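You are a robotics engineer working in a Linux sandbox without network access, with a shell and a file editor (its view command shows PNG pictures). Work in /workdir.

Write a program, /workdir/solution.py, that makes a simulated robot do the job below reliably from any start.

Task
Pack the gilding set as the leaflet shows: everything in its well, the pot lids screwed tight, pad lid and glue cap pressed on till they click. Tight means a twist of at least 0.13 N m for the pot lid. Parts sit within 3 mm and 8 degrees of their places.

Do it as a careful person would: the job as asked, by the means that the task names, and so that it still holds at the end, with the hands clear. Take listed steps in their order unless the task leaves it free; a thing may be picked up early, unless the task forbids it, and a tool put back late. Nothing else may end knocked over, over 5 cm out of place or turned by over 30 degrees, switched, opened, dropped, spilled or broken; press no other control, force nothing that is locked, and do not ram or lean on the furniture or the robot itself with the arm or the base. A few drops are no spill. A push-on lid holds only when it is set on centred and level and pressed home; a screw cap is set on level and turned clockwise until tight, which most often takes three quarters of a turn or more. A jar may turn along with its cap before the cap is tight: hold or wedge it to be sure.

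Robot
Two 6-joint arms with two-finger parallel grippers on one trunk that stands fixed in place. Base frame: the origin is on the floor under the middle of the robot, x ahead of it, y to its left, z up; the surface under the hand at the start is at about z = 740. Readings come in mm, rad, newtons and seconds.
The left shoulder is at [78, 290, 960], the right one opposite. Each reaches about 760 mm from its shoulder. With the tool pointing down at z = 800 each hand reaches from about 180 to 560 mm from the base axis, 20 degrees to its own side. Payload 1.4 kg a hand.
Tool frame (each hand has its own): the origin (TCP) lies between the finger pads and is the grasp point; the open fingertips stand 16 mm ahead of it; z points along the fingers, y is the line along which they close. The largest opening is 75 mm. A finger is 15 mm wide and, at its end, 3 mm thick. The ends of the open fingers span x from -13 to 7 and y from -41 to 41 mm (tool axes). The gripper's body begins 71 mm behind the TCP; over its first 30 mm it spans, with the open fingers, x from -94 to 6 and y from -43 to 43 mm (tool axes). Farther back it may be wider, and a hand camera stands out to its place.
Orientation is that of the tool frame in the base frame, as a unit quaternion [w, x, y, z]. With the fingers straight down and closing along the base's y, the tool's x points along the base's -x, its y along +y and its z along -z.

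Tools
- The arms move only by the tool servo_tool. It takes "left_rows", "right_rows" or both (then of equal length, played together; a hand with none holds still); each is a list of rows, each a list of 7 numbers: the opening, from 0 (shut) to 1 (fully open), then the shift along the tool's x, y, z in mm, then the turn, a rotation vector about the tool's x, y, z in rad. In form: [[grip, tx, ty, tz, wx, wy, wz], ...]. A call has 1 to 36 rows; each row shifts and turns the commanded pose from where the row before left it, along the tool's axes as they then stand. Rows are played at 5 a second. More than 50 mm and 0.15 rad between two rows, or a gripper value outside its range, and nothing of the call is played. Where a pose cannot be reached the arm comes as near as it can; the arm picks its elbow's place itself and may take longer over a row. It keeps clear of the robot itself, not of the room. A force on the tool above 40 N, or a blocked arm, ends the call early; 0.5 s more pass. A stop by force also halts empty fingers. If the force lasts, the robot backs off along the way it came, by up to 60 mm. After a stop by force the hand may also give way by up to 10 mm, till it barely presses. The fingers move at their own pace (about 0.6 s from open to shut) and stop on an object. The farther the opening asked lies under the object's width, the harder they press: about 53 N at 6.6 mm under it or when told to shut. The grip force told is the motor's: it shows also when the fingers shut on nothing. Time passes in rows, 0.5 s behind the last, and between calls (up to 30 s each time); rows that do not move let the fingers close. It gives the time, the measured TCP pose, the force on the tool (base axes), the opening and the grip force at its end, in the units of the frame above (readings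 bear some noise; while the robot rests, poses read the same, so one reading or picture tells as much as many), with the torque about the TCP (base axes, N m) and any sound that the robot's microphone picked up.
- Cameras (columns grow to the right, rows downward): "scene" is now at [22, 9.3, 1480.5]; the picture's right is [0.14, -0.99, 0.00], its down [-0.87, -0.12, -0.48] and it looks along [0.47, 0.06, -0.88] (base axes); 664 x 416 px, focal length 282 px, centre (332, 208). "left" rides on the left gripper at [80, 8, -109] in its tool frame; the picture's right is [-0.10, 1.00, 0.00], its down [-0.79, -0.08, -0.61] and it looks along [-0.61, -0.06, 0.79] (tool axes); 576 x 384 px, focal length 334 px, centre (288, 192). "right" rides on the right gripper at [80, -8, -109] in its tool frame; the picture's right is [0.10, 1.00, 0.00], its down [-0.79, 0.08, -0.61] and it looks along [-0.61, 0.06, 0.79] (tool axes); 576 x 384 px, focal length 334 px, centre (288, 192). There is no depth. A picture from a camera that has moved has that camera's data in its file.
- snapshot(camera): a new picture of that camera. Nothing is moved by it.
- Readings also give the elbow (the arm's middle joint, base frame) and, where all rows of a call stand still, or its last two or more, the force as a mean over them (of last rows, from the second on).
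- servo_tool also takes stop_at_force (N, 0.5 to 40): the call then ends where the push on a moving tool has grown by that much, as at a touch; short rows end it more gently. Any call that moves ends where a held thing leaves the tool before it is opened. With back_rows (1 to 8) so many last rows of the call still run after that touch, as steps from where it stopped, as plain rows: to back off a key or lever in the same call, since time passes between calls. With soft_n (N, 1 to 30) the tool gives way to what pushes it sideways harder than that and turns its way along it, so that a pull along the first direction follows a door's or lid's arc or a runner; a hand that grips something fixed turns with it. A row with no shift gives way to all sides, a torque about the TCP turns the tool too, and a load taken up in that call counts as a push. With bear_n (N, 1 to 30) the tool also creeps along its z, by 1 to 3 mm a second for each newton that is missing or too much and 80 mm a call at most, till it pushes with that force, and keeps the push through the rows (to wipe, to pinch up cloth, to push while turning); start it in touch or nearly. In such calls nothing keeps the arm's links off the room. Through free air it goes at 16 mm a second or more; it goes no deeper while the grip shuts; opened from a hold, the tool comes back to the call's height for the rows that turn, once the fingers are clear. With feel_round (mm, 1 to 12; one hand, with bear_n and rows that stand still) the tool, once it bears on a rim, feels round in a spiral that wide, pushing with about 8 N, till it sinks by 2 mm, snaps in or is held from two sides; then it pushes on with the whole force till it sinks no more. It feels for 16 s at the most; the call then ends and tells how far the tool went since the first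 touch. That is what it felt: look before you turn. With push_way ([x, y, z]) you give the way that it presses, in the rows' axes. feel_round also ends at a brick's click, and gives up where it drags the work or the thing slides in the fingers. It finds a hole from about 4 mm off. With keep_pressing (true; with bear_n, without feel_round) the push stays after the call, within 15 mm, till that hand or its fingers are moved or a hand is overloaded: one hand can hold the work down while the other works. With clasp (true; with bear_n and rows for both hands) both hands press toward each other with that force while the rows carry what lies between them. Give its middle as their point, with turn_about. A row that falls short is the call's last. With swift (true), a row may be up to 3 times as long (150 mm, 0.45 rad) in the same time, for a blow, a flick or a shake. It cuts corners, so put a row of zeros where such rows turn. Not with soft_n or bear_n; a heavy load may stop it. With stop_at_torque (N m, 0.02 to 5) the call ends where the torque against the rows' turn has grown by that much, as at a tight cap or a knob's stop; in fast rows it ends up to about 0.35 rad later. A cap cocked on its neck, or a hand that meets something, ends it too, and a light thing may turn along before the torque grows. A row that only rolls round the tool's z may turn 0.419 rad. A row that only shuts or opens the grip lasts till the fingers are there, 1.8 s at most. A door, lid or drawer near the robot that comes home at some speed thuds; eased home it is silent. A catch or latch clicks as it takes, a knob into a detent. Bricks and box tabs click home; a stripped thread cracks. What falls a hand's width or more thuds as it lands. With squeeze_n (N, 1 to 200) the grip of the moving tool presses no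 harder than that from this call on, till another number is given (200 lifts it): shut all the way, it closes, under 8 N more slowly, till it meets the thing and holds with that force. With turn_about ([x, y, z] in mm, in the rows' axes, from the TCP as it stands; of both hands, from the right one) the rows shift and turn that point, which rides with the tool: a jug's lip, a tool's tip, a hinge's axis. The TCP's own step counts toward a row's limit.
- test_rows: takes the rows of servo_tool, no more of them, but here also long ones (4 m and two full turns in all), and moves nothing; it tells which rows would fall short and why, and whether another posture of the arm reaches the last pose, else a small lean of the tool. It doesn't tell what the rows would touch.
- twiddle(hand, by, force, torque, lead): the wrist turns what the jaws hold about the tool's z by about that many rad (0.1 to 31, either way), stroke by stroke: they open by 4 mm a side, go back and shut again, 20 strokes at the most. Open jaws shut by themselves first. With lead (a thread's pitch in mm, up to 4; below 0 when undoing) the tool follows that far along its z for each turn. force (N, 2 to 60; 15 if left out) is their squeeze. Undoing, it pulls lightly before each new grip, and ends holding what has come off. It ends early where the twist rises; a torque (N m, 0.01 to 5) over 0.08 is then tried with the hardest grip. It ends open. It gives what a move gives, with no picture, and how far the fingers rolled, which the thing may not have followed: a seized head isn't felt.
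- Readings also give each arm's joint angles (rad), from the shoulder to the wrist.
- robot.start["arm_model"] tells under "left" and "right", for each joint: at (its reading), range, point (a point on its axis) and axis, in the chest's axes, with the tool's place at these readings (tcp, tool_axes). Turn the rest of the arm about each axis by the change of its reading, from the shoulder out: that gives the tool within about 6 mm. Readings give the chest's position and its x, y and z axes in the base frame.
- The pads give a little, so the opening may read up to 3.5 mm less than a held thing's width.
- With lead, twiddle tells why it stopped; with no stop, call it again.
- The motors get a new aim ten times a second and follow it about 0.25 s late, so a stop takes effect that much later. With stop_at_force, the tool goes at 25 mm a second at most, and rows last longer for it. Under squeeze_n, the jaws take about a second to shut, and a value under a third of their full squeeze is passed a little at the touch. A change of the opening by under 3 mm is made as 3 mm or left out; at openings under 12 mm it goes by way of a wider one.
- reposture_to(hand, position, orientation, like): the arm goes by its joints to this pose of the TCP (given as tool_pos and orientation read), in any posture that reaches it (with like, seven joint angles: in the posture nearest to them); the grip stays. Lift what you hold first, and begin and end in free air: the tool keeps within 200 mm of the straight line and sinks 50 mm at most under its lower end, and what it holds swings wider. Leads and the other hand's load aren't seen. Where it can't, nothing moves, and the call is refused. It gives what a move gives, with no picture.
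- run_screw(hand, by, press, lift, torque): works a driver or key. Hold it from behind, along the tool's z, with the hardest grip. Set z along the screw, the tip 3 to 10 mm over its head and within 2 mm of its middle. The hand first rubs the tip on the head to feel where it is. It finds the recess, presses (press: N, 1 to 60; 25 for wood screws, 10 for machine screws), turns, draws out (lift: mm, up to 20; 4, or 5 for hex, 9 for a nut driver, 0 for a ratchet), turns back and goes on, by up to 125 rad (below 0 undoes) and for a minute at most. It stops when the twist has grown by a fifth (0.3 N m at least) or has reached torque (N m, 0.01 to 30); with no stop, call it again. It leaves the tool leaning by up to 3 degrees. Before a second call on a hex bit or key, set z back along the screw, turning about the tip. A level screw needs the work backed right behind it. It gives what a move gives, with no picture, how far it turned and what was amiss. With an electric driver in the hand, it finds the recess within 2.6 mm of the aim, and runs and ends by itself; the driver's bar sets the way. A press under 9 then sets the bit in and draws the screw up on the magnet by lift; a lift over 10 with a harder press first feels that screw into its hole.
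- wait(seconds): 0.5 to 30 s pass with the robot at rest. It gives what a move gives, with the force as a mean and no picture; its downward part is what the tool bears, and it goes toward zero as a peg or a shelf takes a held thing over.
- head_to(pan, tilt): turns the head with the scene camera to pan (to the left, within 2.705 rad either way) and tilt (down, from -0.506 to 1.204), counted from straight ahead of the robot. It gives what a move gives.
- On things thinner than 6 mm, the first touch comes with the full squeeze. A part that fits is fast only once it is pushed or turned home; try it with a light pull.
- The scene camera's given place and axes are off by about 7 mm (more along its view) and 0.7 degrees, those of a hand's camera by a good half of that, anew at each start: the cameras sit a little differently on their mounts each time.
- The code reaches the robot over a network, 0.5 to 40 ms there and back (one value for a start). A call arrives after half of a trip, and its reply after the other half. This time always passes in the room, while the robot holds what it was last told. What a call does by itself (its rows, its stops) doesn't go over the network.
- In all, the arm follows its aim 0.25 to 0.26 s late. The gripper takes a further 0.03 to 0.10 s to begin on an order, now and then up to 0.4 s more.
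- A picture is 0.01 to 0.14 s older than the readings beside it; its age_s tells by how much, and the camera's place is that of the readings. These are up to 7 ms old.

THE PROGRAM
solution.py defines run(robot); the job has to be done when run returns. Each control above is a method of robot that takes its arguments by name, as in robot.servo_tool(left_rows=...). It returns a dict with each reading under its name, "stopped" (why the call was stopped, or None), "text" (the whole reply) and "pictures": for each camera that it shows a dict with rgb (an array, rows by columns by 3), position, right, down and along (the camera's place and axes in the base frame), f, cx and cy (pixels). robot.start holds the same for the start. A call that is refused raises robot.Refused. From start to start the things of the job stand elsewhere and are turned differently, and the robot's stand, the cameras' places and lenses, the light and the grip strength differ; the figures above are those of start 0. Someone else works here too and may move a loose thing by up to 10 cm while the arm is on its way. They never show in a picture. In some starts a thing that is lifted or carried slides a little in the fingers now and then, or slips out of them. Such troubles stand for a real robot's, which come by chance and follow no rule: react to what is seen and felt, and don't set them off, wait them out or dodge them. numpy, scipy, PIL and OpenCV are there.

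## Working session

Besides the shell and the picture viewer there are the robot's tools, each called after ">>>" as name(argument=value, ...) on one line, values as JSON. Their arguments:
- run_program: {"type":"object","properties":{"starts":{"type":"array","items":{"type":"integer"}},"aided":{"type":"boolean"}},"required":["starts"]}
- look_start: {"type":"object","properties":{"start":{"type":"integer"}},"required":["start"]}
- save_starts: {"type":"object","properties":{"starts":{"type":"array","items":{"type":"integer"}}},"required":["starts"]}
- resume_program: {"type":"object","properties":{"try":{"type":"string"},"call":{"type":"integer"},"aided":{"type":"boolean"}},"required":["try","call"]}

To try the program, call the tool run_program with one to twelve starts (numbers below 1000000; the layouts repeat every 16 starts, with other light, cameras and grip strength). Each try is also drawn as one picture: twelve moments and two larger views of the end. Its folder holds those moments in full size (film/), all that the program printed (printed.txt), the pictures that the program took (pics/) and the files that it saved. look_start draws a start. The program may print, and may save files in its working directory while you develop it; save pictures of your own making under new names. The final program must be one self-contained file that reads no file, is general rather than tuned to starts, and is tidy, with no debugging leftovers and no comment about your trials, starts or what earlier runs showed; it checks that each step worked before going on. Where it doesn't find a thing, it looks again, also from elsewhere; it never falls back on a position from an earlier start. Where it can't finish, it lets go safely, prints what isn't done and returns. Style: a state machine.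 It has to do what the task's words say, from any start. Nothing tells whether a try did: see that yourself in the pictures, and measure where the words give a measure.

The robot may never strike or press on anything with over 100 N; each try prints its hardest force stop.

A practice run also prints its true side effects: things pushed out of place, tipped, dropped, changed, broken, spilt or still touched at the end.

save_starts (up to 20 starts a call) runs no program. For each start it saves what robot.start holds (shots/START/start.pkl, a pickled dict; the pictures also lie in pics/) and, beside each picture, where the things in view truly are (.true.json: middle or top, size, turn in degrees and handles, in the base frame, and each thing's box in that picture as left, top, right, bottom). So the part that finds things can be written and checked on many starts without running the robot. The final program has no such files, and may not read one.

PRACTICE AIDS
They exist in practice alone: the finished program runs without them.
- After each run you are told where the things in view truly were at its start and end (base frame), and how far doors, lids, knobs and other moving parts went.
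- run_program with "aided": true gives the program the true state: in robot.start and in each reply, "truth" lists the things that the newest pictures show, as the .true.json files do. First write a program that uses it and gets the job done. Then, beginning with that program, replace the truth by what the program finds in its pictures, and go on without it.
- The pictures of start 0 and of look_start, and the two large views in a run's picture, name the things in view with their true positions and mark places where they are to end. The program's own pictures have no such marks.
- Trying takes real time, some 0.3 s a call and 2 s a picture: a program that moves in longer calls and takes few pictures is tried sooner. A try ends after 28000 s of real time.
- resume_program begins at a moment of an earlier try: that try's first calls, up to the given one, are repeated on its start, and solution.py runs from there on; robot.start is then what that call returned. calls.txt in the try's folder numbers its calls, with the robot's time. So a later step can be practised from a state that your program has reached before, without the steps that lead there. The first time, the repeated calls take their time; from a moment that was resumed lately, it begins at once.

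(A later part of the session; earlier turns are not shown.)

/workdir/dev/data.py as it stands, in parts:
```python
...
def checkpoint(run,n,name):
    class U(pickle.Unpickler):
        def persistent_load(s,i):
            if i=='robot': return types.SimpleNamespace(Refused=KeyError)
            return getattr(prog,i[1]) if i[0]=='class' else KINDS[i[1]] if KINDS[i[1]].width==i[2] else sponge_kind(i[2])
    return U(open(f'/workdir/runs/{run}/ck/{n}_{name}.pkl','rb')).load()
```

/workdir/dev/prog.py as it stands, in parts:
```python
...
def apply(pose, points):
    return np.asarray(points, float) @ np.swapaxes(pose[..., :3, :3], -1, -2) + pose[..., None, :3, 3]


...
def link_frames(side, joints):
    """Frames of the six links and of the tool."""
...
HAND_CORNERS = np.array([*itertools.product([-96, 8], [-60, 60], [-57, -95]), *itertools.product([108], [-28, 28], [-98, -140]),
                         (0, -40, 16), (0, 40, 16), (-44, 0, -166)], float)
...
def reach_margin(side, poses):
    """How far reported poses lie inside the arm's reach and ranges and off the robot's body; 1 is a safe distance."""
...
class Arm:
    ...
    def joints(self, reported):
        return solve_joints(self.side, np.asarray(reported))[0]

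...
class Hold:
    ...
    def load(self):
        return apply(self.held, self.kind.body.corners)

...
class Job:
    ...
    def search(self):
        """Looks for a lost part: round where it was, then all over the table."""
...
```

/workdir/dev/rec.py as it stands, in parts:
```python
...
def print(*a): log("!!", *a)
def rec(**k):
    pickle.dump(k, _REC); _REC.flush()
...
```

```bash
cd /workdir; cat src/p9_job.py; cat dev/rec.py; cat dev/build.py dev/ed.py dev/data.py
```

```text
# ----------------------------------------------------------------------------------------------------- the job

WELL_DEPTH = 12.0
MOST_CARRIES = 12


class State(enum.Enum):
    """The states of the job; each is run by the method of the same name, which returns the next one."""
    FIND_ROOM = enum.auto()
    CALIBRATE = enum.auto()
    SURVEY = enum.auto()
    CHOOSE = enum.auto()
    SEARCH = enum.auto()
    INSPECT = enum.auto()
    PICK = enum.auto()
    SET_DOWN = enum.auto()
    INSERT = enum.auto()
    COVER = enum.auto()
    SCREW = enum.auto()
    PRESS = enum.auto()
    CHECK = enum.auto()
    RECOVER = enum.auto()
    REVIEW = enum.auto()
    FINISH = enum.auto()
    DONE = enum.auto()


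@dataclass(eq=False)
class Step:
    """A part goes into a well, or onto the part of its base step.  The height is its underside's over the tray."""
    name: str
    well: str
    height: float = -WELL_DEPTH
    turn: float = 0.0
    base: object = None
    part: Part = None
    carries: int = 0
    failures: int = 0
    turned: float = 0.0
    done: bool = False

    def __str__(self):
        return f"{self.name} onto the {self.base.name}" if self.base else f"{self.name} into its well"


def leaflet_steps(colours):
    pots = [Step(f"{colour} pot", f"pot {index}") for index, colour in enumerate(colours)]
    pad, dropper = Step("pad", "pad", -5.0), Step("dropper", "dropper")
    return [*pots,
            *(Step("lid", pot.well, pot.height + 20.5, base=pot) for pot in pots),
            pad, *(Step("sponge", f"sponge {index}", turn=np.pi / 2) for index in range(2)),
            Step("pad lid", "pad", pad.height + 9.6, base=pad),
            Step("star", "star"), Step("heart", "heart"),
            Step("brush", "brush"), dropper,
            Step("cap", "dropper", dropper.height + 42.0, base=dropper)]


class Job:
    """The state machine."""

    def __init__(self, robot):
        self.robot = robot
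        self.bench = Bench(robot)
        self.steps = []
        self.step = None
        self.transfer = None
        self.hold = None
        self.mishaps = 0

    def run(self, state=State.FIND_ROOM):
        while state is not State.DONE:
            try:
                state = getattr(self, state.name.lower())()
            except (Mishap, self.robot.Refused) as trouble:
                print(f"{state.name}: {trouble}")
                self.mishaps += 1
                state = State.DONE if state is State.FINISH else State.RECOVER if self.mishaps < 40 else State.FINISH
        for step in self.steps:
            if not step.done:
                print(f"Not done: {step}")

    def goal(self, step):
        return self.bench.room.tray @ shift(*WELLS[step.well][0], step.height) @ spin(2, step.turn)

    def work_heights(self):
        """The height map without the step's part, and with its base only up to where the part sits."""
        step = self.step
        heights = self.bench.heights(but=[step.part, step.base and step.base.part])
        if step.base:
            pile(heights, step.base.part.corners, self.goal(step)[2, 3])
        return heights

    def failed(self, why):
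        print(f"{self.step}: {why}")
        self.step.failures += 1
        return State.CHOOSE

    def find_room(self):
        for pan, tilt in ((0.1, 1.0), (-0.15, 0.9), (0.35, 0.9), (0.0, 1.15)):
            if self.bench.find_room(pan, tilt):
                break
        if self.bench.room is None:
            print("Not done: the tray was not found")
            return State.FINISH
        return State.CALIBRATE

    def calibrate(self):
        views = []
        for arm in self.bench.arms:
            views += self.bench.calibrate(arm)
            if len(arm.errors.samples) < 5:
                raise Mishap(f"the {arm.hand} camera does not find the tray")
        self.steps = leaflet_steps(self.bench.label_colours(views))
        return State.SURVEY

    def survey(self):
        self.bench.find_missing(False)
        return State.CHOOSE

    def choose(self):
        steps = [step for step in self.steps if not step.done and step.carries < MOST_CARRIES and (not step.base or step.base.done)]
        if not steps:
            return State.REVIEW
        step = self.step = steps[0]
        if step.part not in self.bench.parts:
            free = [part for part in self.bench.parts if part.kind.name == step.name and all(other.part is not part for other in self.steps)]
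            if not free:
                return State.SEARCH
            step.part = min(free, key=lambda part: norm(part.middle - self.goal(step)[:3, 3]))
        return State.INSPECT

    def search(self):
        """Looks for a lost part: round where it was, then all over the table."""
        step, count = self.step, len(self.bench.parts)
        step.carries += 2
        if step.part:
            self.bench.find_near(step.part.middle)
        if len(self.bench.parts) == count:
            self.bench.find_missing(True)
        step.part = None
        return State.CHOOSE

    def inspect(self):
        """Looks closely at the step's part and plans its next carry."""
        step, bench = self.step, self.bench
        step.carries += 1
        if not bench.locate(step.part):
            bench.parts.remove(step.part)
            return State.SEARCH
        offset = gap(self.goal(step), step.part.pose)
        if step.name == "lid" and norm(offset[:2]) < 4 and abs(offset[2]) < 6 and lean(step.part.pose) < 0.12:
            return State.SCREW
        step.part.pose = squared_up(step.part)
        planner = Planner(bench.arms, bench.room, self.work_heights(), step.part, bench.random, min(0.7 * step.failures, 2))
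        self.transfer = planner.plan(self.goal(step))
        return State.PICK if self.transfer else self.failed("no way to grip it")

    def pick(self):
        bench, part, arm, grasp = self.bench, self.step.part, self.transfer.arm, self.transfer.grasp
        bench.approach(arm, arm.hover(part.pose @ grasp, bench.heights(), least=40), part.kind.width + REACH_IN)
        if not bench.keep_in_sight(arm, part, 5):
            return self.failed("it is not where it was")
        above = raised(part.pose @ grasp, max(part.corners[:, 2].max() + 4 - place_of(part.pose @ grasp, (0, 0, 16))[2], 8))
        arm.move(above)
        arm.settle(above, 2.5)
        arm.move(part.pose @ grasp, pace=10)
        if not bench.keep_in_sight(arm, part, 3):
            arm.rise(bench.heights(), 50)
            return self.failed("it is not between the fingers")
        arm.settle(part.pose @ grasp, 1.2)
        soft = part.kind.name == "sponge"
        arm.set_grip(0, 10 if soft else 25)
        if not (5 if soft else part.kind.width - 4.5) < arm.opening < part.kind.width + 2:
            raise Mishap(f"the fingers read {arm.opening} mm on the {part.kind.name}")
        self.hold, self.step.turned, arm.clicked = Hold(bench, arm, part), 0.0, False
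        arm.rise(bench.heights(but=[part]), 15, self.hold.load)
        self.hold.watch(2.5)
        if not self.transfer.final:
            return State.SET_DOWN
        return State.COVER if self.step.base else State.INSERT

    def let_go(self):
        hold, self.hold = self.hold, None
        hold.let_go(self.work_heights())

    def set_down(self):
        self.hold.set_down(self.transfer.target)
        self.hold = None
        return State.CHOOSE

    def insert(self):
        hold, goal, heights = self.hold, self.transfer.target, self.work_heights()
        hold.carry(goal, heights, 36)
        for attempt in range(3):
            if hold.insert(goal, heights, 3 * (attempt + self.step.failures)):
                self.let_go()
                return State.CHECK
            hold.push([(raised(goal, 22), np.zeros(3))], pace=8)
            hold.watch(2.5)
        raise Mishap(f"the {self.step.name} does not go in")

    def cover(self):
        hold, goal = self.hold, self.transfer.target
        rim = self.step.base.part.corners[:, 2].max() - goal[2, 3]
        hold.carry(goal, self.bench.heights(but=[hold.part]), rim + 18)
        for _ in range(3):
            if hold.set_on(goal, rim, 5.5):
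                if self.step.name != "lid":
                    return State.PRESS
                self.let_go()
                return State.SCREW
            hold.push([(raised(goal, rim + 10), np.zeros(3))], pace=8)
            hold.watch(2.5)
        raise Mishap(f"the {self.step.name} does not go on")

    def screw(self):
        """Turns the lid clockwise, stroke by stroke, till it resists and does so again from the start of a new grip."""
        bench, step, goal = self.bench, self.step, self.goal(self.step)
        plan = plan_strokes(bench.arms, self.work_heights(), goal, bench.random, min(step.failures, 3))
        if plan is None:
            return self.failed("no room to turn it")
        arm, poses = plan
        bench.use(arm).grip = KINDS["lid"].width + 12
        arm.travel(arm.hover(poses[0], bench.heights(), least=30), bench.heights())
        bench.look(arm)
        arm.move(raised(poses[0], 14))
        resisted = tight = False
        for _ in range(4 + 70 // len(poses)):
            steps, resists = stroke(bench, arm, poses, goal[:3, 3], min(35 + 5 * step.failures, 45))
            step.turned += steps * STROKE_STEP
            resisted, tight = resists, resisted and resists and steps == 0
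            if tight:
                break
            reached = np.argmin(norm(gap(poses, arm.pose)[:, 3:], axis=1))
            arm.push([(raised(pose, 16), NO_PUSH) for pose in [arm.pose, *poses[reached::-3], poses[0]]], pace=17)
            arm.pushing = False
        arm.rise(bench.heights(), 50)
        if not tight:
            return self.failed("it does not get tight")
        return State.CHECK if step.turned > np.pi or step.failures > 2 else self.failed("it jams too early")

    def press(self):
        """Presses the lid or cap straight down, harder and harder, till it clicks."""
        hold = self.hold
        start, force = hold.pose, 2.0
        while not hold.arm.clicked and force < 35 and norm(gap(start, hold.pose)[:2]) < 5:
            force += 3
            hold.push([(hold.pose, -force * UP)], pace=8, rest=2, squeeze_n=max(25, 1.7 * force))
        hold.push([(hold.pose, -less * UP) for less in np.linspace(force, 1, 8)], pace=15)
        self.let_go()
        return State.CHECK if hold.arm.clicked else self.failed("no click")

    def verify(self, view):
        """Whether the step is done: its part must be seen in place; one that has been fastened, not elsewhere."""
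        step = self.step
        verdict = self.bench.confirm(view, step.part, self.goal(step))
        step.done = step.base is not None if verdict is None else verdict
        return step.done

    def check(self):
        if self.verify(self.bench.look(self.bench.unparked[0])):
            return State.CHOOSE
        return self.failed("it does not sit in its place")

    def recover(self):
        """Puts down what is still held, opens the fingers and lifts the hand clear."""
        hold, self.hold = self.hold, None
        if self.step:
            self.step.failures += 1
        for arm in self.bench.unparked:
            arm.push([(arm.pose, NO_PUSH)], rest=4)
            if hold and arm.opening > 4 and not arm.clicked:
                hold.set_down(hold.origin)
            else:
                if hold and not arm.clicked:
                    hold.part.pose = upright(*hold.pose[:2, 3], self.bench.room.ground(hold.pose[:3, 3]))
                arm.set_grip(max(arm.grip, arm.opening + REACH_IN))
                arm.rise(self.bench.heights(), 30)
            arm.straighten()
        return State.CHOOSE if self.steps else State.FIND_ROOM

    def review(self):
        """Looks over the tray once more, and takes up again each step whose part has left its place."""
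        bench, views = self.bench, []
        covered = [step.base for step in self.steps if step.done]
        for step in (step for step in self.steps if step.done and step not in covered):
            self.step, near = step, [view for view in views if view.shows(step.part.middle, 290)]
            if not any(bench.sits_at(view, Part(step.part.kind, step.part.pose), self.goal(step)) for view in near):
                views.append(bench.go_and_see(step.part, 0.6))
                if not self.verify(views[-1]):
                    return self.failed("it has left its place")
        return State.FINISH

    def finish(self):
        self.bench.use(None)
        return State.DONE


def run(robot):
    Job(robot).run()


# ---- development recorder
import pickle, time, io, os, sys, builtins
np.set_printoptions(precision=2, suppress=True, linewidth=200)
_LOG = open("log.txt", "w"); _REC = open("rec.pkl", "wb"); _T0 = time.time()
NAMES={'pot lid':'lid','set sponge':'sponge','felt glue pad':'pad','glue pad lid':'pad lid','new star stamp':'star','new heart stamp':'heart','stubby dusting brush':'brush','tacky glue dropper':'dropper','dropper cap':'cap',**{f'{c} flake pot':f'{c} pot' for c in('magenta','gold','blue','green')}}
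G = {}
def log(*a):
    builtins.print(*a, file=_LOG); _LOG.flush()
def print(*a): log("!!", *a)
def rec(**k):
    pickle.dump(k, _REC); _REC.flush()
def fmt(v): return np.array2string(np.asarray(v) * [1, 1, 1, 57.3, 57.3, 57.3], precision=1)
def f1(v): return np.array2string(np.asarray(v), precision=1)
class Spy:
    def __init__(s, robot): s._r = robot; s.start = robot.start; s.n = 0; s.t = 0; s.truth = robot.start.get("truth"); s.last = robot.start; s.Refused = robot.Refused; s.k = 0; s.name = os.path.basename(os.getcwd())
    def __getattr__(s, name):
        f = getattr(s._r, name)
        def call(**k):
            s.n += 1
            r = f(**k); s.t = r.get("time_s", s.t)
            if name != "snapshot":
                s.last = r
                extra = [l for l in r["text"].split("\n") if not l.startswith(("time_s", "left_", "right_", "chest", "head pan", "left joints allow", "right joints allow", "truth"))]
                if extra or r.get("stopped"): log(f"  [{s.n} {s.t}] {name}", {a: b for a, b in k.items() if "rows" not in a}, "STOP:", r.get("stopped"), "|", " / ".join(extra)[:400])
            else:
                s.truth = r.get("truth"); p = r["pictures"][k["camera"]]
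                os.makedirs("p", exist_ok=True); cv2.imwrite(f"p/{s.n}.png", p["rgb"][..., ::-1])
                rec(kind="pic", n=s.n, cam=k["camera"], meta={a: b for a, b in p.items() if a != "rgb"}, truth=r.get("truth"))
            return r
        return call
def truth_of(part):
    job = G["job"]; tray = job.bench.room.tray
    c = [t for t in job.robot.truth or [] if NAMES.get(t["name"]) == part.kind.name]
    if not c: return ""
    W = tray @ inv(upright(*np.round((tray[:2, 3] - [32, 0]) / 50) * 50 + [32, 0], 768, -np.pi / 2))
    t = min(c, key=lambda t: norm(place_of(W, t["centre"]) - part.middle))
    return f"est-true {f1(part.middle - place_of(W, t['centre']))} tilt {57.3*lean(part.pose):.0f}/{t['tilt']} yaw {57.3*(heading(part.pose)-heading(W)):.0f}/{t['yaw']:.0f}"
def spy(cls, name):
    def deco(after):
        old = getattr(cls, name)
        def new(self, *a, **k):
            r = old(self, *a, **k); after(self, r, *a, **k); return r
        setattr(cls, name, new)
    return deco
def N(): return G["job"].robot.n
@spy(Arm, "look")
def _(self, v):
    v.n = N(); rec(kind="view", n=v.n, hand=self.hand, pose=v.pose, mount=self.mount, opening=self.opening, balance=self.balance, reported=self.reported, play=self.play.copy())
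@spy(Bench, "look")
def _(self, v, arm, *a, **k): rec(kind="placed", n=v.n, pose=v.pose, placed=v.placed); G["look"] = f"v{v.n}{'' if v.placed else ' unplaced'} drift {fmt(arm.drift)}"
def fit_note(tag, part, extra):
    log(f"   {tag} {part.kind.name} {G.get('look')} {extra} {truth_of(part)}"); rec(kind="fit", tag=tag, n=int(G["look"].split()[0][1:]), name=part.kind.name, pose=part.pose, width=part.kind.width)
@spy(Bench, "find_again")
def _(self, s, view, part): fit_note("again", s or part, s and f"r{s.rating:.2f} moved {norm(s.middle - part.middle):.0f}")
@spy(Bench, "keep_in_sight")
def _(self, ok, arm, part, reach): fit_note("keep", part, f"{ok} r{G['ff'][-1].rating:.2f}")
@spy(Bench, "follow_part")
def _(self, s, *a): G["ff"] = G.get("ff", [])[-3:] + [s]
@spy(Bench, "sits_at")
def _(self, ok, view, part, goal): fit_note("sits", part, f"{ok} " + " ".join(f"[r{s.rating:.2f} e{s.evidence:.1f} {f1(s.middle - place_of(goal, s.kind.middle))} {57.3*lean(s.pose):.0f}]" for s in G["ff"]))
@spy(Bench, "adopt")
def _(self, r, s): log("   adopted", [(p.kind.name, round(float(p.rating), 2)) for p in self.parts if p in s], "missing", [k.name for k in self.missing_kinds(self.parts)])
@spy(Bench, "find_room")
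def _(self, r, *a): log("room", r, self.room and self.room.tray[:3, 3]); self.room and rec(kind="room", tray=self.room.tray, leaflet=self.room.leaflet, start_truth=self.robot.start.get("truth"))
@spy(Planner, "plan")
def _(self, t, goal): log("   plan", t and f"{t.arm.hand} final {t.final} pitch {57.3*np.arctan2(np.hypot(*t.grasp[:2,2]), -t.grasp[2,2]) * np.sign(-t.grasp[2,0]):.0f} z {t.grasp[2,3]:.0f} to {f1(t.target[:3,3])} margins {t.arm.margin(squared_up(self.part) @ t.grasp):.1f} {t.arm.margin(t.target @ t.grasp):.1f}")
_watch = Hold.watch
def _w(self, *a, **k):
    h = self.held @ shift(*self.kind.middle); f = _watch(self, *a, **k)
    fit_note("watch", Part(self.kind, self.part.pose), f"s{f.share:.2f} n{f.count:.0f} moved {fmt(gap(h, self.held @ shift(*self.kind.middle)))}"); return f
Hold.watch = _w
@spy(Hold, "__init__")
def _(self, r, bench, arm, part): log("   gripped", arm.opening, "off plan", fmt(gap(inv(G["job"].transfer.grasp) @ inv(squared_up(part)) @ part.pose, self.held)))
def forces(arm):
    r = arm.robot.last; return f"F {f1(r[arm.hand + '_ft_force'])} T {np.array(r[arm.hand + '_wrist_torque'])} w {arm.opening}"
@spy(Hold, "push")
def _(self, r, stages, point=(0, 0, 0), *a, **k): log(f"     push [{N()}] {f1(stages[-1][1])} err {fmt(gap(G['job'].transfer.target @ shift(*point), self.pose @ shift(*point)))} {forces(self.arm)}")
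@spy(Arm, "push")
def _(self, r, stages, *a, **k):
    if G.get("state") == "screw" and self.grip == 0: log(f"     turn [{N()}] {len(stages)} err {fmt(gap(stages[-1][0], self.pose))} {forces(self)}")
class _P(pickle.Pickler):
    def persistent_id(s, o):
        if isinstance(o, Spy): return "robot"
        if isinstance(o, Kind): return ("kind", o.name, o.width)
        if isinstance(o, type) and globals().get(o.__name__) is o and o.__module__ == __name__: return ("class", o.__name__)
class _U(pickle.Unpickler):
    def persistent_load(s, i):
        if i == "robot": return s.robot
        return globals()[i[1]] if i[0] == "class" else KINDS[i[1]] if KINDS[i[1]].width == i[2] else sponge_kind(i[2])
def _state(name):
    old = getattr(Job, name)
    def new(self):
        G["job"] = self; G["state"] = name
        if name == "choose" and (self.robot.t > 3000 or sum(s.failures for s in self.steps) > 7): log("!! GIVING UP"); return State.FINISH
        log(f"{name.upper()} [{N()}] t{self.robot.t:.0f} real{time.time() - _T0:.0f}", self.step or "")
        os.makedirs("ck", exist_ok=True)
        with open(f"ck/{N()}_{name}.pkl", "wb") as f: _P(f).dump(self)
        return old(self)
    setattr(Job, name, new)
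for _s in State:
    if _s is not State.DONE: _state(_s.name.lower())
def restore(robot, run, n, name):
    robot = Spy(robot); robot.n = n
    u = _U(open(f"/workdir/runs/{run}/ck/{n}_{name}.pkl", "rb")); u.robot = robot; job = G["job"] = u.load()
    job.bench.room and rec(kind="room", tray=job.bench.room.tray, leaflet=job.bench.room.leaflet)
    return job
def run(robot):
    Job(Spy(robot)).run()
import glob,sys
src=''.join(open(f).read() for f in sorted(glob.glob('/workdir/src/p*.py')))
open('/workdir/dev/prog.py','w').write(src)
if len(sys.argv)>1:
    extra='' if sys.argv[1]=='final' else open('/workdir/dev/rec.py').read()+''.join(open(f).read() for f in sys.argv[1:] if f!='dev')
    open('/workdir/solution.py','w').write(src+extra)
def sub(f,a,b):
    f='/workdir/src/'+f if not f.startswith('/') else f
    s=open(f).read(); assert s.count(a)==1,(f,a,s.count(a)); open(f,'w').write(s.replace(a,b)) 
def cut(f,a,b,new):
    f='/workdir/src/'+f if not f.startswith('/') else f
    s=open(f).read(); assert s.count(a)==1,(f,a,s.count(a)); i=s.index(a); j=s.index(b,i) if b else len(s); open(f,'w').write(s[:i]+new+s[j:])
GE,VI,PA,RO,FI,AR,PL,BE,HA,JO='p1_geometry.py p2_vision.py p3_parts.py p4_room.py p4b_finding.py p5_arm.py p6_planning.py p7_bench.py p8_handling.py p9_job.py'.split()
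import pickle,cv2,numpy as np,json,glob
import prog
from prog import *
np.set_printoptions(precision=2,suppress=True,linewidth=200)
def load(run):
    R=[]; f=open(f'/workdir/runs/{run}/rec.pkl','rb')
    while True:
        try: R.append(pickle.load(f))
        except Exception: break
    return R
class Run:
    def __init__(s,run):
        s.run=run; s.R=load(run); s.pics={r['n']:r for r in s.R if r['kind']=='pic'}; s.views={r['n']:r for r in s.R if r['kind']=='view'}
        import os
        s.placed={r['n']:r['pose'] for r in s.R if r['kind']=='placed'}; s.fits=[r for r in s.R if r['kind']=='fit']
        fs=sorted((f for f in glob.glob(f'/workdir/runs/{run}/pics/*.png') if not os.path.basename(f).startswith('000_')),key=lambda f:int(os.path.basename(f).split('_')[0])); s.files=dict(zip(sorted(s.pics),fs[len(fs)-len(s.pics):]))
        if os.path.isdir(f'/workdir/runs/{run}/p'): s.files={n:f'/workdir/runs/{run}/p/{n}.png' for n in s.pics}
        rm=[r for r in s.R if r['kind']=='room']
        if rm: s.rm=rm[0]; s.room=Room(s.rm['tray'],s.rm['leaflet'])
    def picture(s,n):
        r=s.pics[n]; return dict(r['meta'],rgb=cv2.imread(s.files[n])[...,::-1].copy())
    def view(s,n):
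        p=s.picture(n)
        if s.pics[n]['cam']=='scene': v=View(p,s.rm['scene_error']@camera_pose(p),s.rm['scene_balance'])
        else:
            r=s.views[n]; v=View(p,s.placed.get(n,r['pose']),r['balance'],gripper_cover(p,SIDES[r['hand']],r['mount'],r['opening']))
        v.n=n; return v
    def survey(s): return [n for r in s.R if r['kind']=='survey' for n in r['n']]
    def truth(s):
        T={}
        for tr in [s.rm.get('start_truth') or []]+[r['truth'] or [] for r in s.pics.values()]:
            for t in tr: T[t['name'],tuple(t['centre'])]=t
        c=[t for t in T.values() if 'insert' in t['name']]
        if c: c=np.array(c[0]['centre'][:2])
        else: c=np.round((s.room.tray[:2,3]-[32,0])/50)*50+[32,0]
        W=s.room.tray@inv(upright(*c,768,-np.pi/2))
        return [dict(t,world=place_of(W,t['centre']),wyaw=np.radians(t['yaw'])+heading(W)) for t in T.values() if 'gilding' not in t['name']]

import io,types
def checkpoint(run,n,name):
    class U(pickle.Unpickler):
        def persistent_load(s,i):
            if i=='robot': return types.SimpleNamespace(Refused=KeyError)
            return getattr(prog,i[1]) if i[0]=='class' else KINDS[i[1]] if KINDS[i[1]].width==i[2] else sponge_kind(i[2])
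    return U(open(f'/workdir/runs/{run}/ck/{n}_{name}.pkl','rb')).load()
```

```bash
cd /workdir; wc layouts.txt; head -c 5000 layouts.txt; ls shots | head -30; ls shots/0 shots/0/pics 2>/dev/null
```

```text
  272  3295 21468 layouts.txt
START 0 ['time_s', 'things']
   blue flake pot [422.0, 301.0, 766.0] [36.0, 36.0, 30.0] -143.0 0 [751.0, 781.0] 
   felt glue pad [280.0, -93.0, 757.0] [35.0, 35.0, 19.0] -145.0 19 [740.0, 774.0] 
   glue pad lid [447.0, -230.0, 757.0] [35.0, 35.0, 12.0] -90.0 0 [751.0, 763.0] 
   gold flake pot [398.0, 407.0, 766.0] [36.0, 36.0, 30.0] 132.0 0 [751.0, 781.0] 
   green flake pot [308.0, 442.0, 760.0] [36.0, 36.0, 30.0] 102.0 20 [740.0, 780.0] 
   magenta flake pot [598.0, 124.0, 766.0] [36.0, 36.0, 30.0] -96.0 0 [751.0, 781.0] 
   new heart stamp [474.0, -274.0, 772.0] [24.0, 24.0, 42.0] -1.0 0 [751.0, 793.0] 
   new star stamp [402.0, -303.0, 772.0] [24.0, 24.0, 42.0] 57.0 0 [751.0, 793.0] 
   pot lid [332.0, 350.0, 756.0] [38.0, 37.0, 11.0] -90.0 0 [751.0, 762.0] 
   pot lid [356.0, 74.0, 756.0] [38.0, 37.0, 11.0] 113.0 0 [751.0, 762.0] 
   pot lid [357.0, 261.0, 756.0] [38.0, 37.0, 11.0] -108.0 0 [751.0, 762.0] 
   pot lid [507.0, 480.0, 745.0] [38.0, 37.0, 11.0] -99.0 0 [740.0, 751.0] 
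   set sponge [326.0, -236.0, 763.0] [17.0, 51.0, 25.0] 66.0 0 [751.0, 776.0] 
   set sponge [547.0, -198.0, 763.0] [17.0, 51.0, 25.0] -128.0 0 [751.0, 776.0] 
   stubby dusting brush [362.0, -62.0, 782.0] [30.0, 30.0, 63.0] -108.0 0 [751.0, 814.0] 
   tacky glue dropper [320.0, -342.0, 770.0] [24.0, 24.0, 60.0] -133.0 0 [740.0, 800.0] 
START 1 ['time_s', 'things']
   blue flake pot [464.0, 336.0, 766.0] [36.0, 36.0, 30.0] 80.0 0 [751.0, 781.0] 
   dropper cap [618.0, -67.0, 748.0] [16.0, 16.0, 22.0] 4.0 90 [740.0, 756.0] 
   felt glue pad [488.0, -411.0, 749.0] [35.0, 35.0, 19.0] -69.0 0 [740.0, 759.0] 
   gilding set project board [447.0, 0.0, 748.0] [740.0, 310.0, 17.0] -90.0 0 [740.0, 757.0] 
   gold flake pot [400.0, 312.0, 766.0] [36.0, 36.0, 30.0] -46.0 0 [751.0, 781.0] 
   green flake pot [376.0, 233.0, 766.0] [36.0, 36.0, 30.0] 38.0 0 [751.0, 781.0] 
   new heart stamp [515.0, -347.0, 772.0] [24.0, 24.0, 42.0] 77.0 0 [751.0, 793.0] 
   new star stamp [412.0, -279.0, 772.0] [24.0, 24.0, 42.0] -48.0 0 [751.0, 793.0] 
   pot lid [287.0, 106.0, 755.0] [38.0, 37.0, 11.0] -66.0 32 [736.0, 773.0] 
   pot lid [332.0, 300.0, 756.0] [38.0, 37.0, 11.0] -90.0 0 [751.0, 762.0] 
   pot lid [365.0, 110.0, 756.0] [38.0, 37.0, 11.0] -123.0 0 [751.0, 762.0] 
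   pot lid [552.0, 358.0, 756.0] [38.0, 37.0, 11.0] 117.0 0 [751.0, 762.0] 
   set sponge [332.0, -163.0, 763.0] [17.0, 51.0, 25.0] -32.0 0 [751.0, 776.0] 
   set sponge [347.0, -265.0, 763.0] [17.0, 51.0, 25.0] -90.0 0 [751.0, 776.0] 
   stubby dusting brush [632.0, -402.0, 754.0] [30.0, 30.0, 63.0] 56.0 88 [736.0, 773.0] 
   tacky glue dropper [643.0, -278.0, 752.0] [24.0, 24.0, 60.0] 92.0 90 [738.0, 766.0] 
START 2 ['time_s', 'things']
   blue flake pot [626.0, 421.0, 755.0] [36.0, 36.0, 30.0] 94.0 0 [740.0, 770.0] 
   felt glue pad [631.0, -215.0, 749.0] [35.0, 35.0, 19.0] 125.0 0 [740.0, 759.0] 
   glue pad lid [464.0, -170.0, 757.0] [35.0, 35.0, 12.0] 158.0 0 [751.0, 763.0] 
   gold flake pot [426.0, 411.0, 766.0] [36.0, 36.0, 30.0] -52.0 0 [751.0, 781.0] 
   green flake pot [335.0, 179.0, 766.0] [36.0, 36.0, 30.0] 8.0 0 [751.0, 781.0] 
   magenta flake pot [267.0, 374.0, 755.0] [36.0, 36.0, 30.0] -11.0 0 [740.0, 770.0] 
   new heart stamp [466.0, -240.0, 772.0] [24.0, 24.0, 42.0] 59.0 0 [751.0, 793.0] 
   new star stamp [394.0, -252.0, 772.0] [24.0, 24.0, 42.0] 150.0 0 [751.0, 793.0] 
   pot lid [345.0, 394.0, 756.0] [38.0, 37.0, 11.0] -167.0 0 [751.0, 762.0] 
   pot lid [410.0, 496.0, 745.0] [38.0, 37.0, 11.0] -111.0 0 [740.0, 751.0] 
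   pot lid [419.0, 309.0, 756.0] [38.0, 37.0, 11.0] -69.0 0 [751.0, 762.0] 
   pot lid [599.0, 216.0, 756.0] [38.0, 37.0, 11.0] 157.0 0 [751.0, 762.0] 
   set sponge [264.0, -271.0, 752.0] [17.0, 51.0, 25.0] 170.0 0 [740.0, 765.0] 
   set sponge [335.0, -238.0, 763.0] [17.0, 51.0, 25.0] 8.0 0 [751.0, 776.0] 
   stubby dusting brush [460.0, -326.0, 771.0] [30.0, 30.0, 63.0] -121.0 0 [740.0, 803.0] 
   tacky glue dropper [615.0, -22.0, 770.0] [24.0, 24.0, 60.0] 146.0 0 [740.0, 800.0] 
START 3 ['time_s', 'things']
   blue flake pot [562.0, 309.0, 766.0] [36.0, 36.0, 30.0] -141.0 0 [751.0, 781.0] 
   felt glue pad [368.0, 120.0, 760.0] [35.0, 35.0, 19.0] 108.0 0 [751.0, 770.0] 
   glue pad lid [454.0, -216.0, 757.0] [35.0, 35.0, 12.0] -104.0 0 [751.0, 763.0] 
   gold flake pot [407.0, 350.0, 766.0] [36.0, 36.0, 30.0] -90.0 0 [751.0, 781.0] 
   green flake pot [301.0, 84.0, 766.0] [36.0, 36.0, 30.0] -127.0 0 [751.0, 781.0] 
   magenta flake pot [277.0, 407.0, 761.0] [36.0, 36.0, 30.0] 110.0 21 [739.0, 784.0] 
   new heart stamp [473.0, -299.0, 772.0] [24.0, 24.0, 42.0] 25.0 0 [751.0, 793.0] 
   new star stamp [356.0, -276.0, 772.0] [24.0, 24.0, 42.0] -132.0 0 [751.0, 793.0] 
   pot lid [332.0, 350.0, 756.0] [38.0, 37.0, 11.0] -90.0 0 [751.0, 762.0] 
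   pot lid [383.0, 427.0, 754.0] [38.0, 37.0, 11.0] -44.0 28 [736.0, 771.0] 
   pot lid [473.0, 278.0, 756.0] [38.0, 37.0, 11.0] -147.0 0 [751.0, 762.0] 
   pot lid [568.0, 232.0, 756.0] [38.0, 37.00
1
10
11
12
13
14
15
2
3
4
5
6
7
8
9
shots/0:
pics
start.pkl

shots/0/pics:
000_left.json
000_left.png
000_left.true.json
000_right.json
000_right.png
000_right.true.json
000_scene.json
000_scene.png
000_scene.true.json
```

```bash
cd /workdir; cat > dev/lay.py <<'E'
import json,glob,re,pickle,numpy as np
NAMES={'pot lid':'lid','set sponge':'sponge','felt glue pad':'pad','glue pad lid':'pad lid','new star stamp':'star','new heart stamp':'heart','stubby dusting brush':'brush','tacky glue dropper':'dropper','dropper cap':'cap',**{f'{c} flake pot':f'{c} pot' for c in('magenta','gold','blue','green')}}
def things(s):
    T={}
    for f in glob.glob(f'/workdir/shots/{s}/pics/*.true.json'):
        for t in json.load(open(f))['things']: T[t['name'],tuple(t['centre'])]=t
    for f in glob.glob(f'/workdir/runs/*_start*/rec.pkl'):
        if int(re.search(r'start(\d+)',f).group(1))%16!=s: continue
        h=open(f,'rb')
        try:
            for i in range(60):
                r=pickle.load(h)
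                for t in (r.get('truth') or r.get('start_truth') or []) if isinstance(r,dict) else []:
                    if not any(k[0]==t['name'] and (np.linalg.norm(np.subtract(k[1],t['centre']))<15 or t['name'] not in('pot lid','set sponge')) for k in T): T[t['name'],tuple(t['centre'])]=t
        except Exception as e: pass
    return list(T.values())
if __name__=='__main__':
    L={s:things(s) for s in range(16)}
    pickle.dump(L,open('/workdir/dev/lay.pkl','wb'))
    print(L[0][0])
    for s,T in L.items():
        print(s,len([t for t in T if t['name'] in NAMES]),[(t['name'][:18],t['centre'][:2],t['yaw']) for t in T if t['name'] not in NAMES], [(NAMES[t['name']],[int(v) for v in t['centre'][:2]],t['tilt']) for t in T if t['name'] in NAMES and (t['tilt']>5 or t['centre'][0]<260 or t['centre'][0]>610)])
E
cd dev; python lay.py
```

```text
{'name': 'magenta flake pot', 'centre': [598.0, 124.0, 766.0], 'size': [36.0, 36.0, 30.0], 'yaw': -96.0, 'tilt': 0, 'foot_top_z': [751.0, 781.0], 'box': [284, 232, 308, 261]}
0 21 [('gilding set insert', [482.0, 50.0], -90.0), ('gilding set projec', [447.0, 50.0], -90.0)] [('green pot', [308, 442], 20), ('pad', [280, -93], 19), ('cap', [443, -167], 90)]
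1 17 [('gilding set projec', [447.0, 0.0], -90.0), ('gilding set insert', [482.0, 0.0], -90.0)] [('dropper', [643, -278], 90), ('brush', [632, -402], 88), ('lid', [287, 106], 32), ('cap', [618, -67], 90)]
2 17 [] [('blue pot', [626, 421], 0), ('pad', [631, -215], 0), ('dropper', [615, -22], 0), ('cap', [257, -62], 90)]
3 17 [] [('magenta pot', [277, 407], 21), ('sponge', [403, -343], 14), ('dropper', [619, -349], 90), ('lid', [383, 427], 28), ('cap', [295, -191], 90)]
4 17 [] [('magenta pot', [244, 346], 0), ('green pot', [212, 166], 90), ('lid', [682, 405], 0), ('lid', [314, 485], 20), ('cap', [532, -145], 90)]
5 17 [('gilding set projec', [497.0, 100.0], -90.0)] [('magenta pot', [329, 452], 22), ('blue pot', [650, 389], 0), ('sponge', [650, -64], 0), ('pad', [687, -159], 0), ('dropper', [639, 118], 0), ('lid', [337, 88], 32), ('lid', [328, 170], 20), ('cap', [423, -79], 90)]
6 17 [] [('magenta pot', [222, 298], 21), ('blue pot', [456, 490], 17), ('lid', [222, 389], 0), ('lid', [556, 325], 33), ('cap', [399, -292], 90)]
7 17 [('gilding set projec', [497.0, 100.0], -90.0), ('gilding set insert', [532.0, 100.0], -90.0)] [('magenta pot', [456, 492], 20), ('blue pot', [687, 440], 0), ('dropper', [675, -109], 0), ('lid', [331, 92], 23), ('lid', [648, 194], 0), ('cap', [669, -33], 90)]
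8 18 [('gilding set insert', [432.0, 150.0], -90.0)] [('cap', [575, 36], 89)]
9 16 [] [('blue pot', [307, 490], 22), ('dropper', [655, -145], 0), ('lid', [388, 484], 20)]
10 17 [] [('dropper', [698, -172], 90), ('lid', [678, 357], 0), ('cap', [555, -313], 90), ('lid', [634, 478], 26)]
11 16 [] [('lid', [207, 345], 0)]
12 16 [] [('blue pot', [685, 318], 0), ('sponge', [630, -285], 0), ('pad', [461, -382], 22), ('dropper', [637, 26], 0), ('lid', [628, 414], 0), ('lid', [651, 81], 0)]
13 16 [] [('magenta pot', [508, 391], 20), ('blue pot', [427, 393], 16), ('green pot', [324, 77], 18), ('lid', [651, 114], 0), ('lid', [620, 269], 0), ('cap', [440, -172], 90)]
14 16 [] [('magenta pot', [565, 94], 23), ('blue pot', [249, 385], 20), ('green pot', [247, 29], 0), ('lid', [235, 205], 29)]
15 16 [] [('blue pot', [243, 215], 0), ('green pot', [538, 393], 22), ('pad', [557, -87], 27), ('dropper', [219, -90], 0), ('lid', [236, 157], 29), ('lid', [412, 382], 22)]
```

```bash
cd /workdir; for r in 20 22 33; do echo == $r; grep -n "!!\|STOP: [^N]\|short\|body" runs/026_start$r/log.txt | cut -c1-330 | head -12; ls runs/026_start$r/ck | sort -n | tr '\n' ' ' | tail -c 400; echo; done; grep -l body.pkl dev/*.py
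```

```text
== 20
7:  [95 215.9] servo_tool {} STOP: None | left hand out of reach, approached as far as the arm can: row 11 (row 11: the arm would meet the robot's body; short by 2.0 mm and 0.105 rad)
8:!! SURVEY: the hand did not arrive
10:  [96 216.7] servo_tool {} STOP: None | left hand out of reach, approached as far as the arm can: row 1 (row 1: the arm would meet the robot's body; short by 7.0 mm and 0.087 rad)
78:!! green pot into its well: no way to grip it
85:!! green pot into its well: no way to grip it
90:  [197 387.4] servo_tool {} STOP: None | left hand out of reach, approached as far as the arm can: row 11 (row 11: the arm would meet the robot's body; short by 3.0 mm and 0.105 rad)
91:!! INSPECT: the hand did not arrive
93:  [198 388.2] servo_tool {} STOP: None | left hand out of reach, approached as far as the arm can: row 1 (row 1: the arm would meet the robot's body; short by 6.0 mm and 0.07 rad)
98:  [206 407.2] servo_tool {} STOP: None | left hand out of reach, approached as far as the arm can: row 11 (row 11: the arm would meet the robot's body; short by 1.0 mm and 0.052 rad)
99:!! INSPECT: the hand did not arrive
101:  [207 407.9] servo_tool {} STOP: None | left hand out of reach, approached as far as the arm can: row 1 (row 1: the arm would meet the robot's body; short by 7.0 mm and 0.07 rad)
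108:!! green pot into its well: no way to grip it
kl 137_insert.pkl 153_check.pkl 154_choose.pkl 154_inspect.pkl 156_pick.pkl 166_insert.pkl 179_check.pkl 180_choose.pkl 180_inspect.pkl 186_choose.pkl 186_inspect.pkl 192_choose.pkl 192_inspect.pkl 197_recover.pkl 201_choose.pkl 201_inspect.pkl 206_recover.pkl 210_choose.pkl 210_inspect.pkl 216_choose.pkl 216_inspect.pkl 222_choose.pkl 222_inspect.pkl 228_choose.pkl 228_inspect.pkl 234_finish.pkl 
== 22
12:!! magenta pot into its well: no way to grip it
17:!! magenta pot into its well: no way to grip it
22:!! magenta pot into its well: no way to grip it
27:!! magenta pot into its well: no way to grip it
32:!! magenta pot into its well: no way to grip it
37:!! magenta pot into its well: no way to grip it
42:!! magenta pot into its well: no way to grip it
47:!! magenta pot into its well: no way to grip it
48:!! GIVING UP
50:!! Not done: magenta pot into its well
51:!! Not done: gold pot into its well
52:!! Not done: blue pot into its well
0_find_room.pkl 4_calibrate.pkl 63_survey.pkl 94_choose.pkl 94_inspect.pkl 96_choose.pkl 96_inspect.pkl 98_choose.pkl 98_inspect.pkl 100_choose.pkl 100_inspect.pkl 102_choose.pkl 102_inspect.pkl 104_choose.pkl 104_inspect.pkl 106_choose.pkl 106_inspect.pkl 108_choose.pkl 108_inspect.pkl 110_finish.pkl 
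== 33
142:  [318 554.5] servo_tool {} STOP: stopped in row 5 (left hand): the held thing left the tool; the commanded pose is now the measured one | stopped in row 5 (left hand): the held thing left the tool; the commanded pose is now the measured one
143:!! SCREW: stopped in row 5 (left hand): the held thing left the tool; the commanded pose is now the measured one
175:!! SCREW: the hand did not arrive
177:  [382 663.9] servo_tool {} STOP: None | right hand out of reach, approached as far as the arm can: row 2 (row 2: joint 4 at its end (1 is at the shoulder); short by 8.0 mm and 0.017 rad)
525:!! cap onto the dropper: no way to grip it
530:!! cap onto the dropper: no way to grip it
535:!! cap onto the dropper: no way to grip it
540:!! cap onto the dropper: no way to grip it
545:!! cap onto the dropper: no way to grip it
550:!! cap onto the dropper: no way to grip it
551:!! GIVING UP
553:!! Not done: cap onto the dropper
l 881_inspect.pkl 883_pick.pkl 896_insert.pkl 913_check.pkl 914_choose.pkl 914_inspect.pkl 916_pick.pkl 926_set_down.pkl 939_choose.pkl 939_inspect.pkl 942_pick.pkl 953_insert.pkl 969_check.pkl 970_choose.pkl 970_inspect.pkl 979_choose.pkl 979_inspect.pkl 987_choose.pkl 987_inspect.pkl 995_choose.pkl 995_inspect.pkl 1003_choose.pkl 1003_inspect.pkl 1011_choose.pkl 1011_inspect.pkl 1019_finish.pkl 
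```

```bash
cd /workdir/dev; python build.py; python - <<'E'
import pickle,numpy as np
b=pickle.load(open('body.pkl','rb')); print(type(b),len(b)); print(b[0] if isinstance(b,list) else b.keys())
E
grep -l "test_rows" *.py; ls -t /workdir/runs/*/ -d | head -0; grep -l "robot's body" /workdir/runs/*/printed.txt /workdir/runs/*/log.txt 2>/dev/null; cat x_e8.py | head -60
```

```text
<class 'tuple'> 2
x_e7.py
/workdir/runs/016_start0/log.txt
/workdir/runs/026_start20/log.txt
def run(robot):
    robot, job = resume(robot, "009_start0")
    L, R = job.arms["left"], job.arms["right"]; H = job.blind_heights()
    R.set_grip(40); L.set_grip(75)
    rng = np.random.default_rng(0)
    for yaw, w in ((0, 40), (np.pi / 2, 40), (np.pi / 2, 75)):
        T = shift(370, -130, 900) @ spin(2, yaw) @ FINGERS_DOWN
        R.travel(T, H); R.set_grip(w); R.set_grip(w)
        c = place_of(R.pose, (0, 0, -70)); best = None
        Q = rng.uniform(*JOINT_RANGE.T, (200000, 6)); P = link_frames(1, Q)[-1]; C = P @ L.mount
        d = c - C[:, :3, 3]; u = unit(d)
        cost = norm(d - [0, -270, -20], axis=1) / 40 + np.arccos(np.clip((u * (C[:, :3, :3] @ unit(np.array([0, -.15, 1])))).sum(1), -1, 1)) / .1 + 100 * (P[:, 2, 3] < 860) + 100 * (P[:, 1, 3] < 0)
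        i = np.argsort(cost)[:200]; i = i[(reach_margin(1, P[i]) > 1) & (norm(L.joints(P[i]) - Q[i], axis=1) < .01)][0]
        if yaw == 0: L.travel(P[i], H)
        v = L.look(); rec(kind="other", n=v.n, pose=R.pose, opening=R.opening); log(cost[i], v.n)Traceback (most recent call last):
  File "<stdin>", line 2, in <module>
AttributeError: 'tuple' object has no attribute 'keys'
```

View /workdir/runs/026_start20/p/4.png

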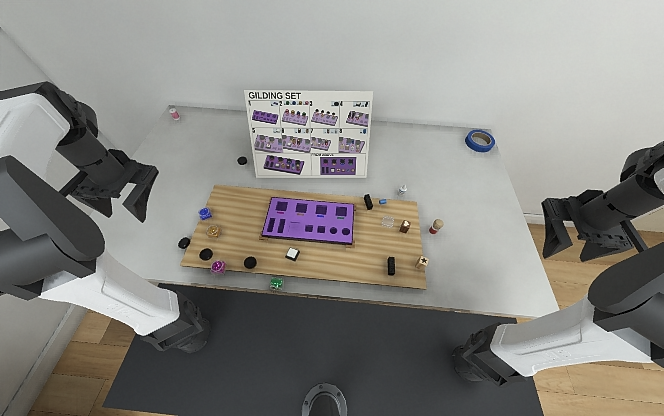

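```bash
cd /workdir/dev; cat x_e7.py; python - <<'E'
import pickle,numpy as np
b=pickle.load(open('body.pkl','rb')); print([ (type(x),len(x)) for x in b]); print(b[1][:5])
E
head -c 1500 /workdir/runs/016_start0/log.txt
```

```text
def run(robot):
    robot, job = resume(robot, "009_start0")
    job.park(job.arms["left"], heights_of(job))
    arm = job.arms["right"]; rng = np.random.default_rng(0); n = 0
    q0 = arm.joints(arm.command)
    while n < 260:
        P = shift(rng.uniform(150, 400), rng.uniform(-450, 200), rng.uniform(750, 950)) @ spin(2, rng.uniform(-3.14, 3.14)) @ spin(1, rng.uniform(-.7, .6)) @ spin(0, rng.uniform(-.3, .3)) @ FINGERS_DOWN
        if reach_margin(-1, P) < 1: continue
        q1 = arm.joints(P); L = link_frames(-1, q1)
        if min(norm(L[4][:2, 3]), norm(L[4][:2, 3] - [60, -300])) > 260: continue
        n += 1
        Q = q0 + (q1 - q0) * (np.linspace(0, 1, 37) ** .6)[:, None]; path = link_frames(-1, Q)[-1]; path[0] = arm.command
        steps = inv(path[:-1]) @ path[1:]
        rows = np.column_stack([np.full(len(steps), 1.0), steps[:, :3, 3], rotation_vector(steps)]).round(6).tolist()
        r = robot._r.test_rows(right_rows=rows)
        rec(kind="test", Q=Q, reply={k: v for k, v in r.items() if k != "pictures"})
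[(<class 'numpy.ndarray'>, 103), (<class 'numpy.ndarray'>, 8951)]
[[-0.72227189  0.09253549  1.66275999  1.37618076  1.54885186 -0.70216155]
 [-0.50131155  0.1245865   1.70798791  1.26362905  1.59195767 -0.814614  ]
 [-0.38735865  0.14111574  1.7313127   1.20558427  1.61418804 -0.87260759]
 [-0.29511533  0.15449594  1.75019379  1.15859782  1.63218323 -0.9195526 ]
 [-0.21463834  0.16616939  1.76666646  1.11760483  1.647883   -0.96050943]]
  [5 247.3] servo_tool {} STOP: None | right hand out of reach, approached as far as the arm can: row 22 (row 22: the arm would meet the robot's body; short by 20.0 mm and 0.122 rad)
   tray 6 False 1.02 50 drift [0. 0. 0. 0. 0. 0.] sd [0.56 0.59 1.25 0.27 0.3  0.15]
identify pad 6 0.7 true-est [1.46 0.51 1.14] true [280.0, -93.0, 757.0] yaw -146.0 tilt 19 est tilt 16.8 yaw -143.8
choose pad (np.float64(2.3), np.float64(-38.0), np.float64(270.0))
   tray 8 True 0.95 485 drift [-0.87  0.15 -0.57  0.01  0.1   0.17] sd [0.23 0.33 0.44 0.05 0.07 0.05]
   fit pad 8 0.8 106 moved [ 0.23  0.53  1.04  2.02 -1.93 -1.78] true-est [ 1.23 -0.03  0.1 ] true [280.0, -93.0, 757.0] yaw -146.0 tilt 19 est tilt 18.5 yaw -145.7
   err [-10.66 -13.98 -15.47  -1.57   1.2    0.18]
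   tray 10 True 0.97 120 drift [ 0.88 -0.11 -0.68  0.11  0.11 -0.02] sd [0.5  1.53 1.13 0.16 0.29 0.1 ]
   fit pad 10 0.59 96 moved [-0.17  0.14 -0.53  0.02  0.7   1.92] true-est [ 1.4  -0.17  0.63] true [280.0, -93.0, 757.0] yaw -146.0 tilt 19 est tilt 17.8 yaw -143.9
   err [ 7.93 -4.96 -5.03 -0.41 -0.08 -0.46]
   fit pad 12 0.6 101 moved [ 0.21 -0.46  0.4   0.32 -0.63 -0.55] true-est [1.2  0.3  0.23] true [280.0, -93.0, 757.0] yaw -146.0 tilt 19 est tilt 18.4 yaw -144.4
   before grip [ 7.08 -5.81 -4.27 -0.02 -0.57 -0.96]
   at part [15] pose [290.8  -86.33 767.95] cmd-rep [-71.59  29.11 -27.83  -5.33  -4.53  27.83] F [ 2.5  1.8 -1.6] T [ 0.03 -0.05 -0.01] w 51.2 gf 0.0
   shut [17] pose [291.47 -86.88 768.08] cmd-rep
```

```bash
cd /workdir/dev; cat > /tmp/a.py <<'E'
from data import *
for n in (95,197,206):
    job=checkpoint('026_start20',n,'recover'); arm=job.bench.arms[0]
    for nm,P in (('cmd',arm.command),('rep',arm.reported)):
        q=arm.joints(P); L=link_frames(1,q); c=apply(P,HAND_CORNERS)
        print(n,nm,'q',q,'tcp',P[:3,3],'margin',reach_margin(1,P).round(2),'wrist',L[3][:3,3],L[4][:3,3],'elbow',L[2][:3,3],'minx',c[c[:,0].argmin()])
blocked,free=pickle.load(open('body.pkl','rb'))
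for nm,Q in (('blocked',blocked),('free',free)):
    m=reach_margin(-1,link_frames(-1,Q)[-1]); print(nm,np.percentile(m,[0,1,5,25,50,75,95,99,100]))
R=load('015_start0'); R=[r for r in R if r['kind']=='test']; print(len(R))
for rr in ('016_start0','017_start0','018_start0','019_start0'):
    R=[r for r in load(rr) if r['kind']=='test']
    if R: print(rr,len(R),R[3]['reply'])
E
PYTHONPATH=. python /tmp/a.py
```

```text
Traceback (most recent call last):
  File "/tmp/a.py", line 1, in <module>
    from data import *
  File "/workdir/dev/data.py", line 1, in <module>
    import pickle,cv2,numpy as np,json,glob
ModuleNotFoundError: No module named 'cv2'
```

```bash
cd /workdir/dev; cat > py <<'E'
#!/bin/sh
cd /workdir/dev; PYTHONPATH=/workdir/dev:$PYTHONPATH exec python "$@"
E
chmod +x py; ./py /tmp/a.py 2>&1 | cut -c1-700
```

```text
95 cmd q [0.42 0.2  2.33 0.88 1.47 1.75] tcp [226.9  161.5  823.11] margin 2.37 wrist [ 300.63  193.42 1052.23] [282.76 201.33 980.96] elbow [ 127.25  270.21 1218.51] minx [184.95 165.58 894.78]
95 rep q [0.48 0.03 2.36 0.94 1.5  1.35] tcp [201.  165.4 855.8] margin 0.21 wrist [ 272.67  190.07 1086.91] [ 260.78  196.21 1014.23] elbow [  84.56  287.31 1223.89] minx [131.14  98.03 968.2 ]
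197 cmd q [0.41 0.2  2.33 0.88 1.48 1.75] tcp [227.32 161.95 823.07] margin 2.42 wrist [ 301.04  193.95 1052.2 ] [283.15 201.83 980.93] elbow [ 127.47  270.31 1218.48] minx [185.37 166.01 894.74]
197 rep q [0.48 0.02 2.37 0.92 1.49 1.33] tcp [200.3 164.6 855. ] margin 0.21 wrist [ 270.9   190.96 1086.13] [ 259.77  196.71 1013.3 ] elbow [  83.27  287.97 1223.93] minx [128.22 100.73 968.03]
206 cmd q [0.42 0.2  2.33 0.88 1.47 1.75] tcp [226.95 161.97 823.16] margin 2.37 wrist [ 300.67  193.96 1052.28] [282.78 201.84 981.01] elbow [ 127.14  270.42 1218.55] minx [185.   166.03 894.83]
206 rep q [0.47 0.02 2.35 0.95 1.49 1.4 ] tcp [202.5 164.8 857.9] margin 0.22 wrist [ 273.49  191.56 1088.9 ] [ 261.29  197.76 1016.27] elbow [  83.58  288.03 1223.92] minx [137.1   92.81 970.12]
blocked [-9.63 -7.53 -6.55 -3.15 -1.42 -0.51  0.24  0.92  1.  ]
free [-8.75 -3.42 -1.29  2.    3.51  5.15  8.24 10.39 15.62]
0
017_start0 260 {'stopped': None, 'text': 'every row is in reach', 'every row is in reach': ''}
```

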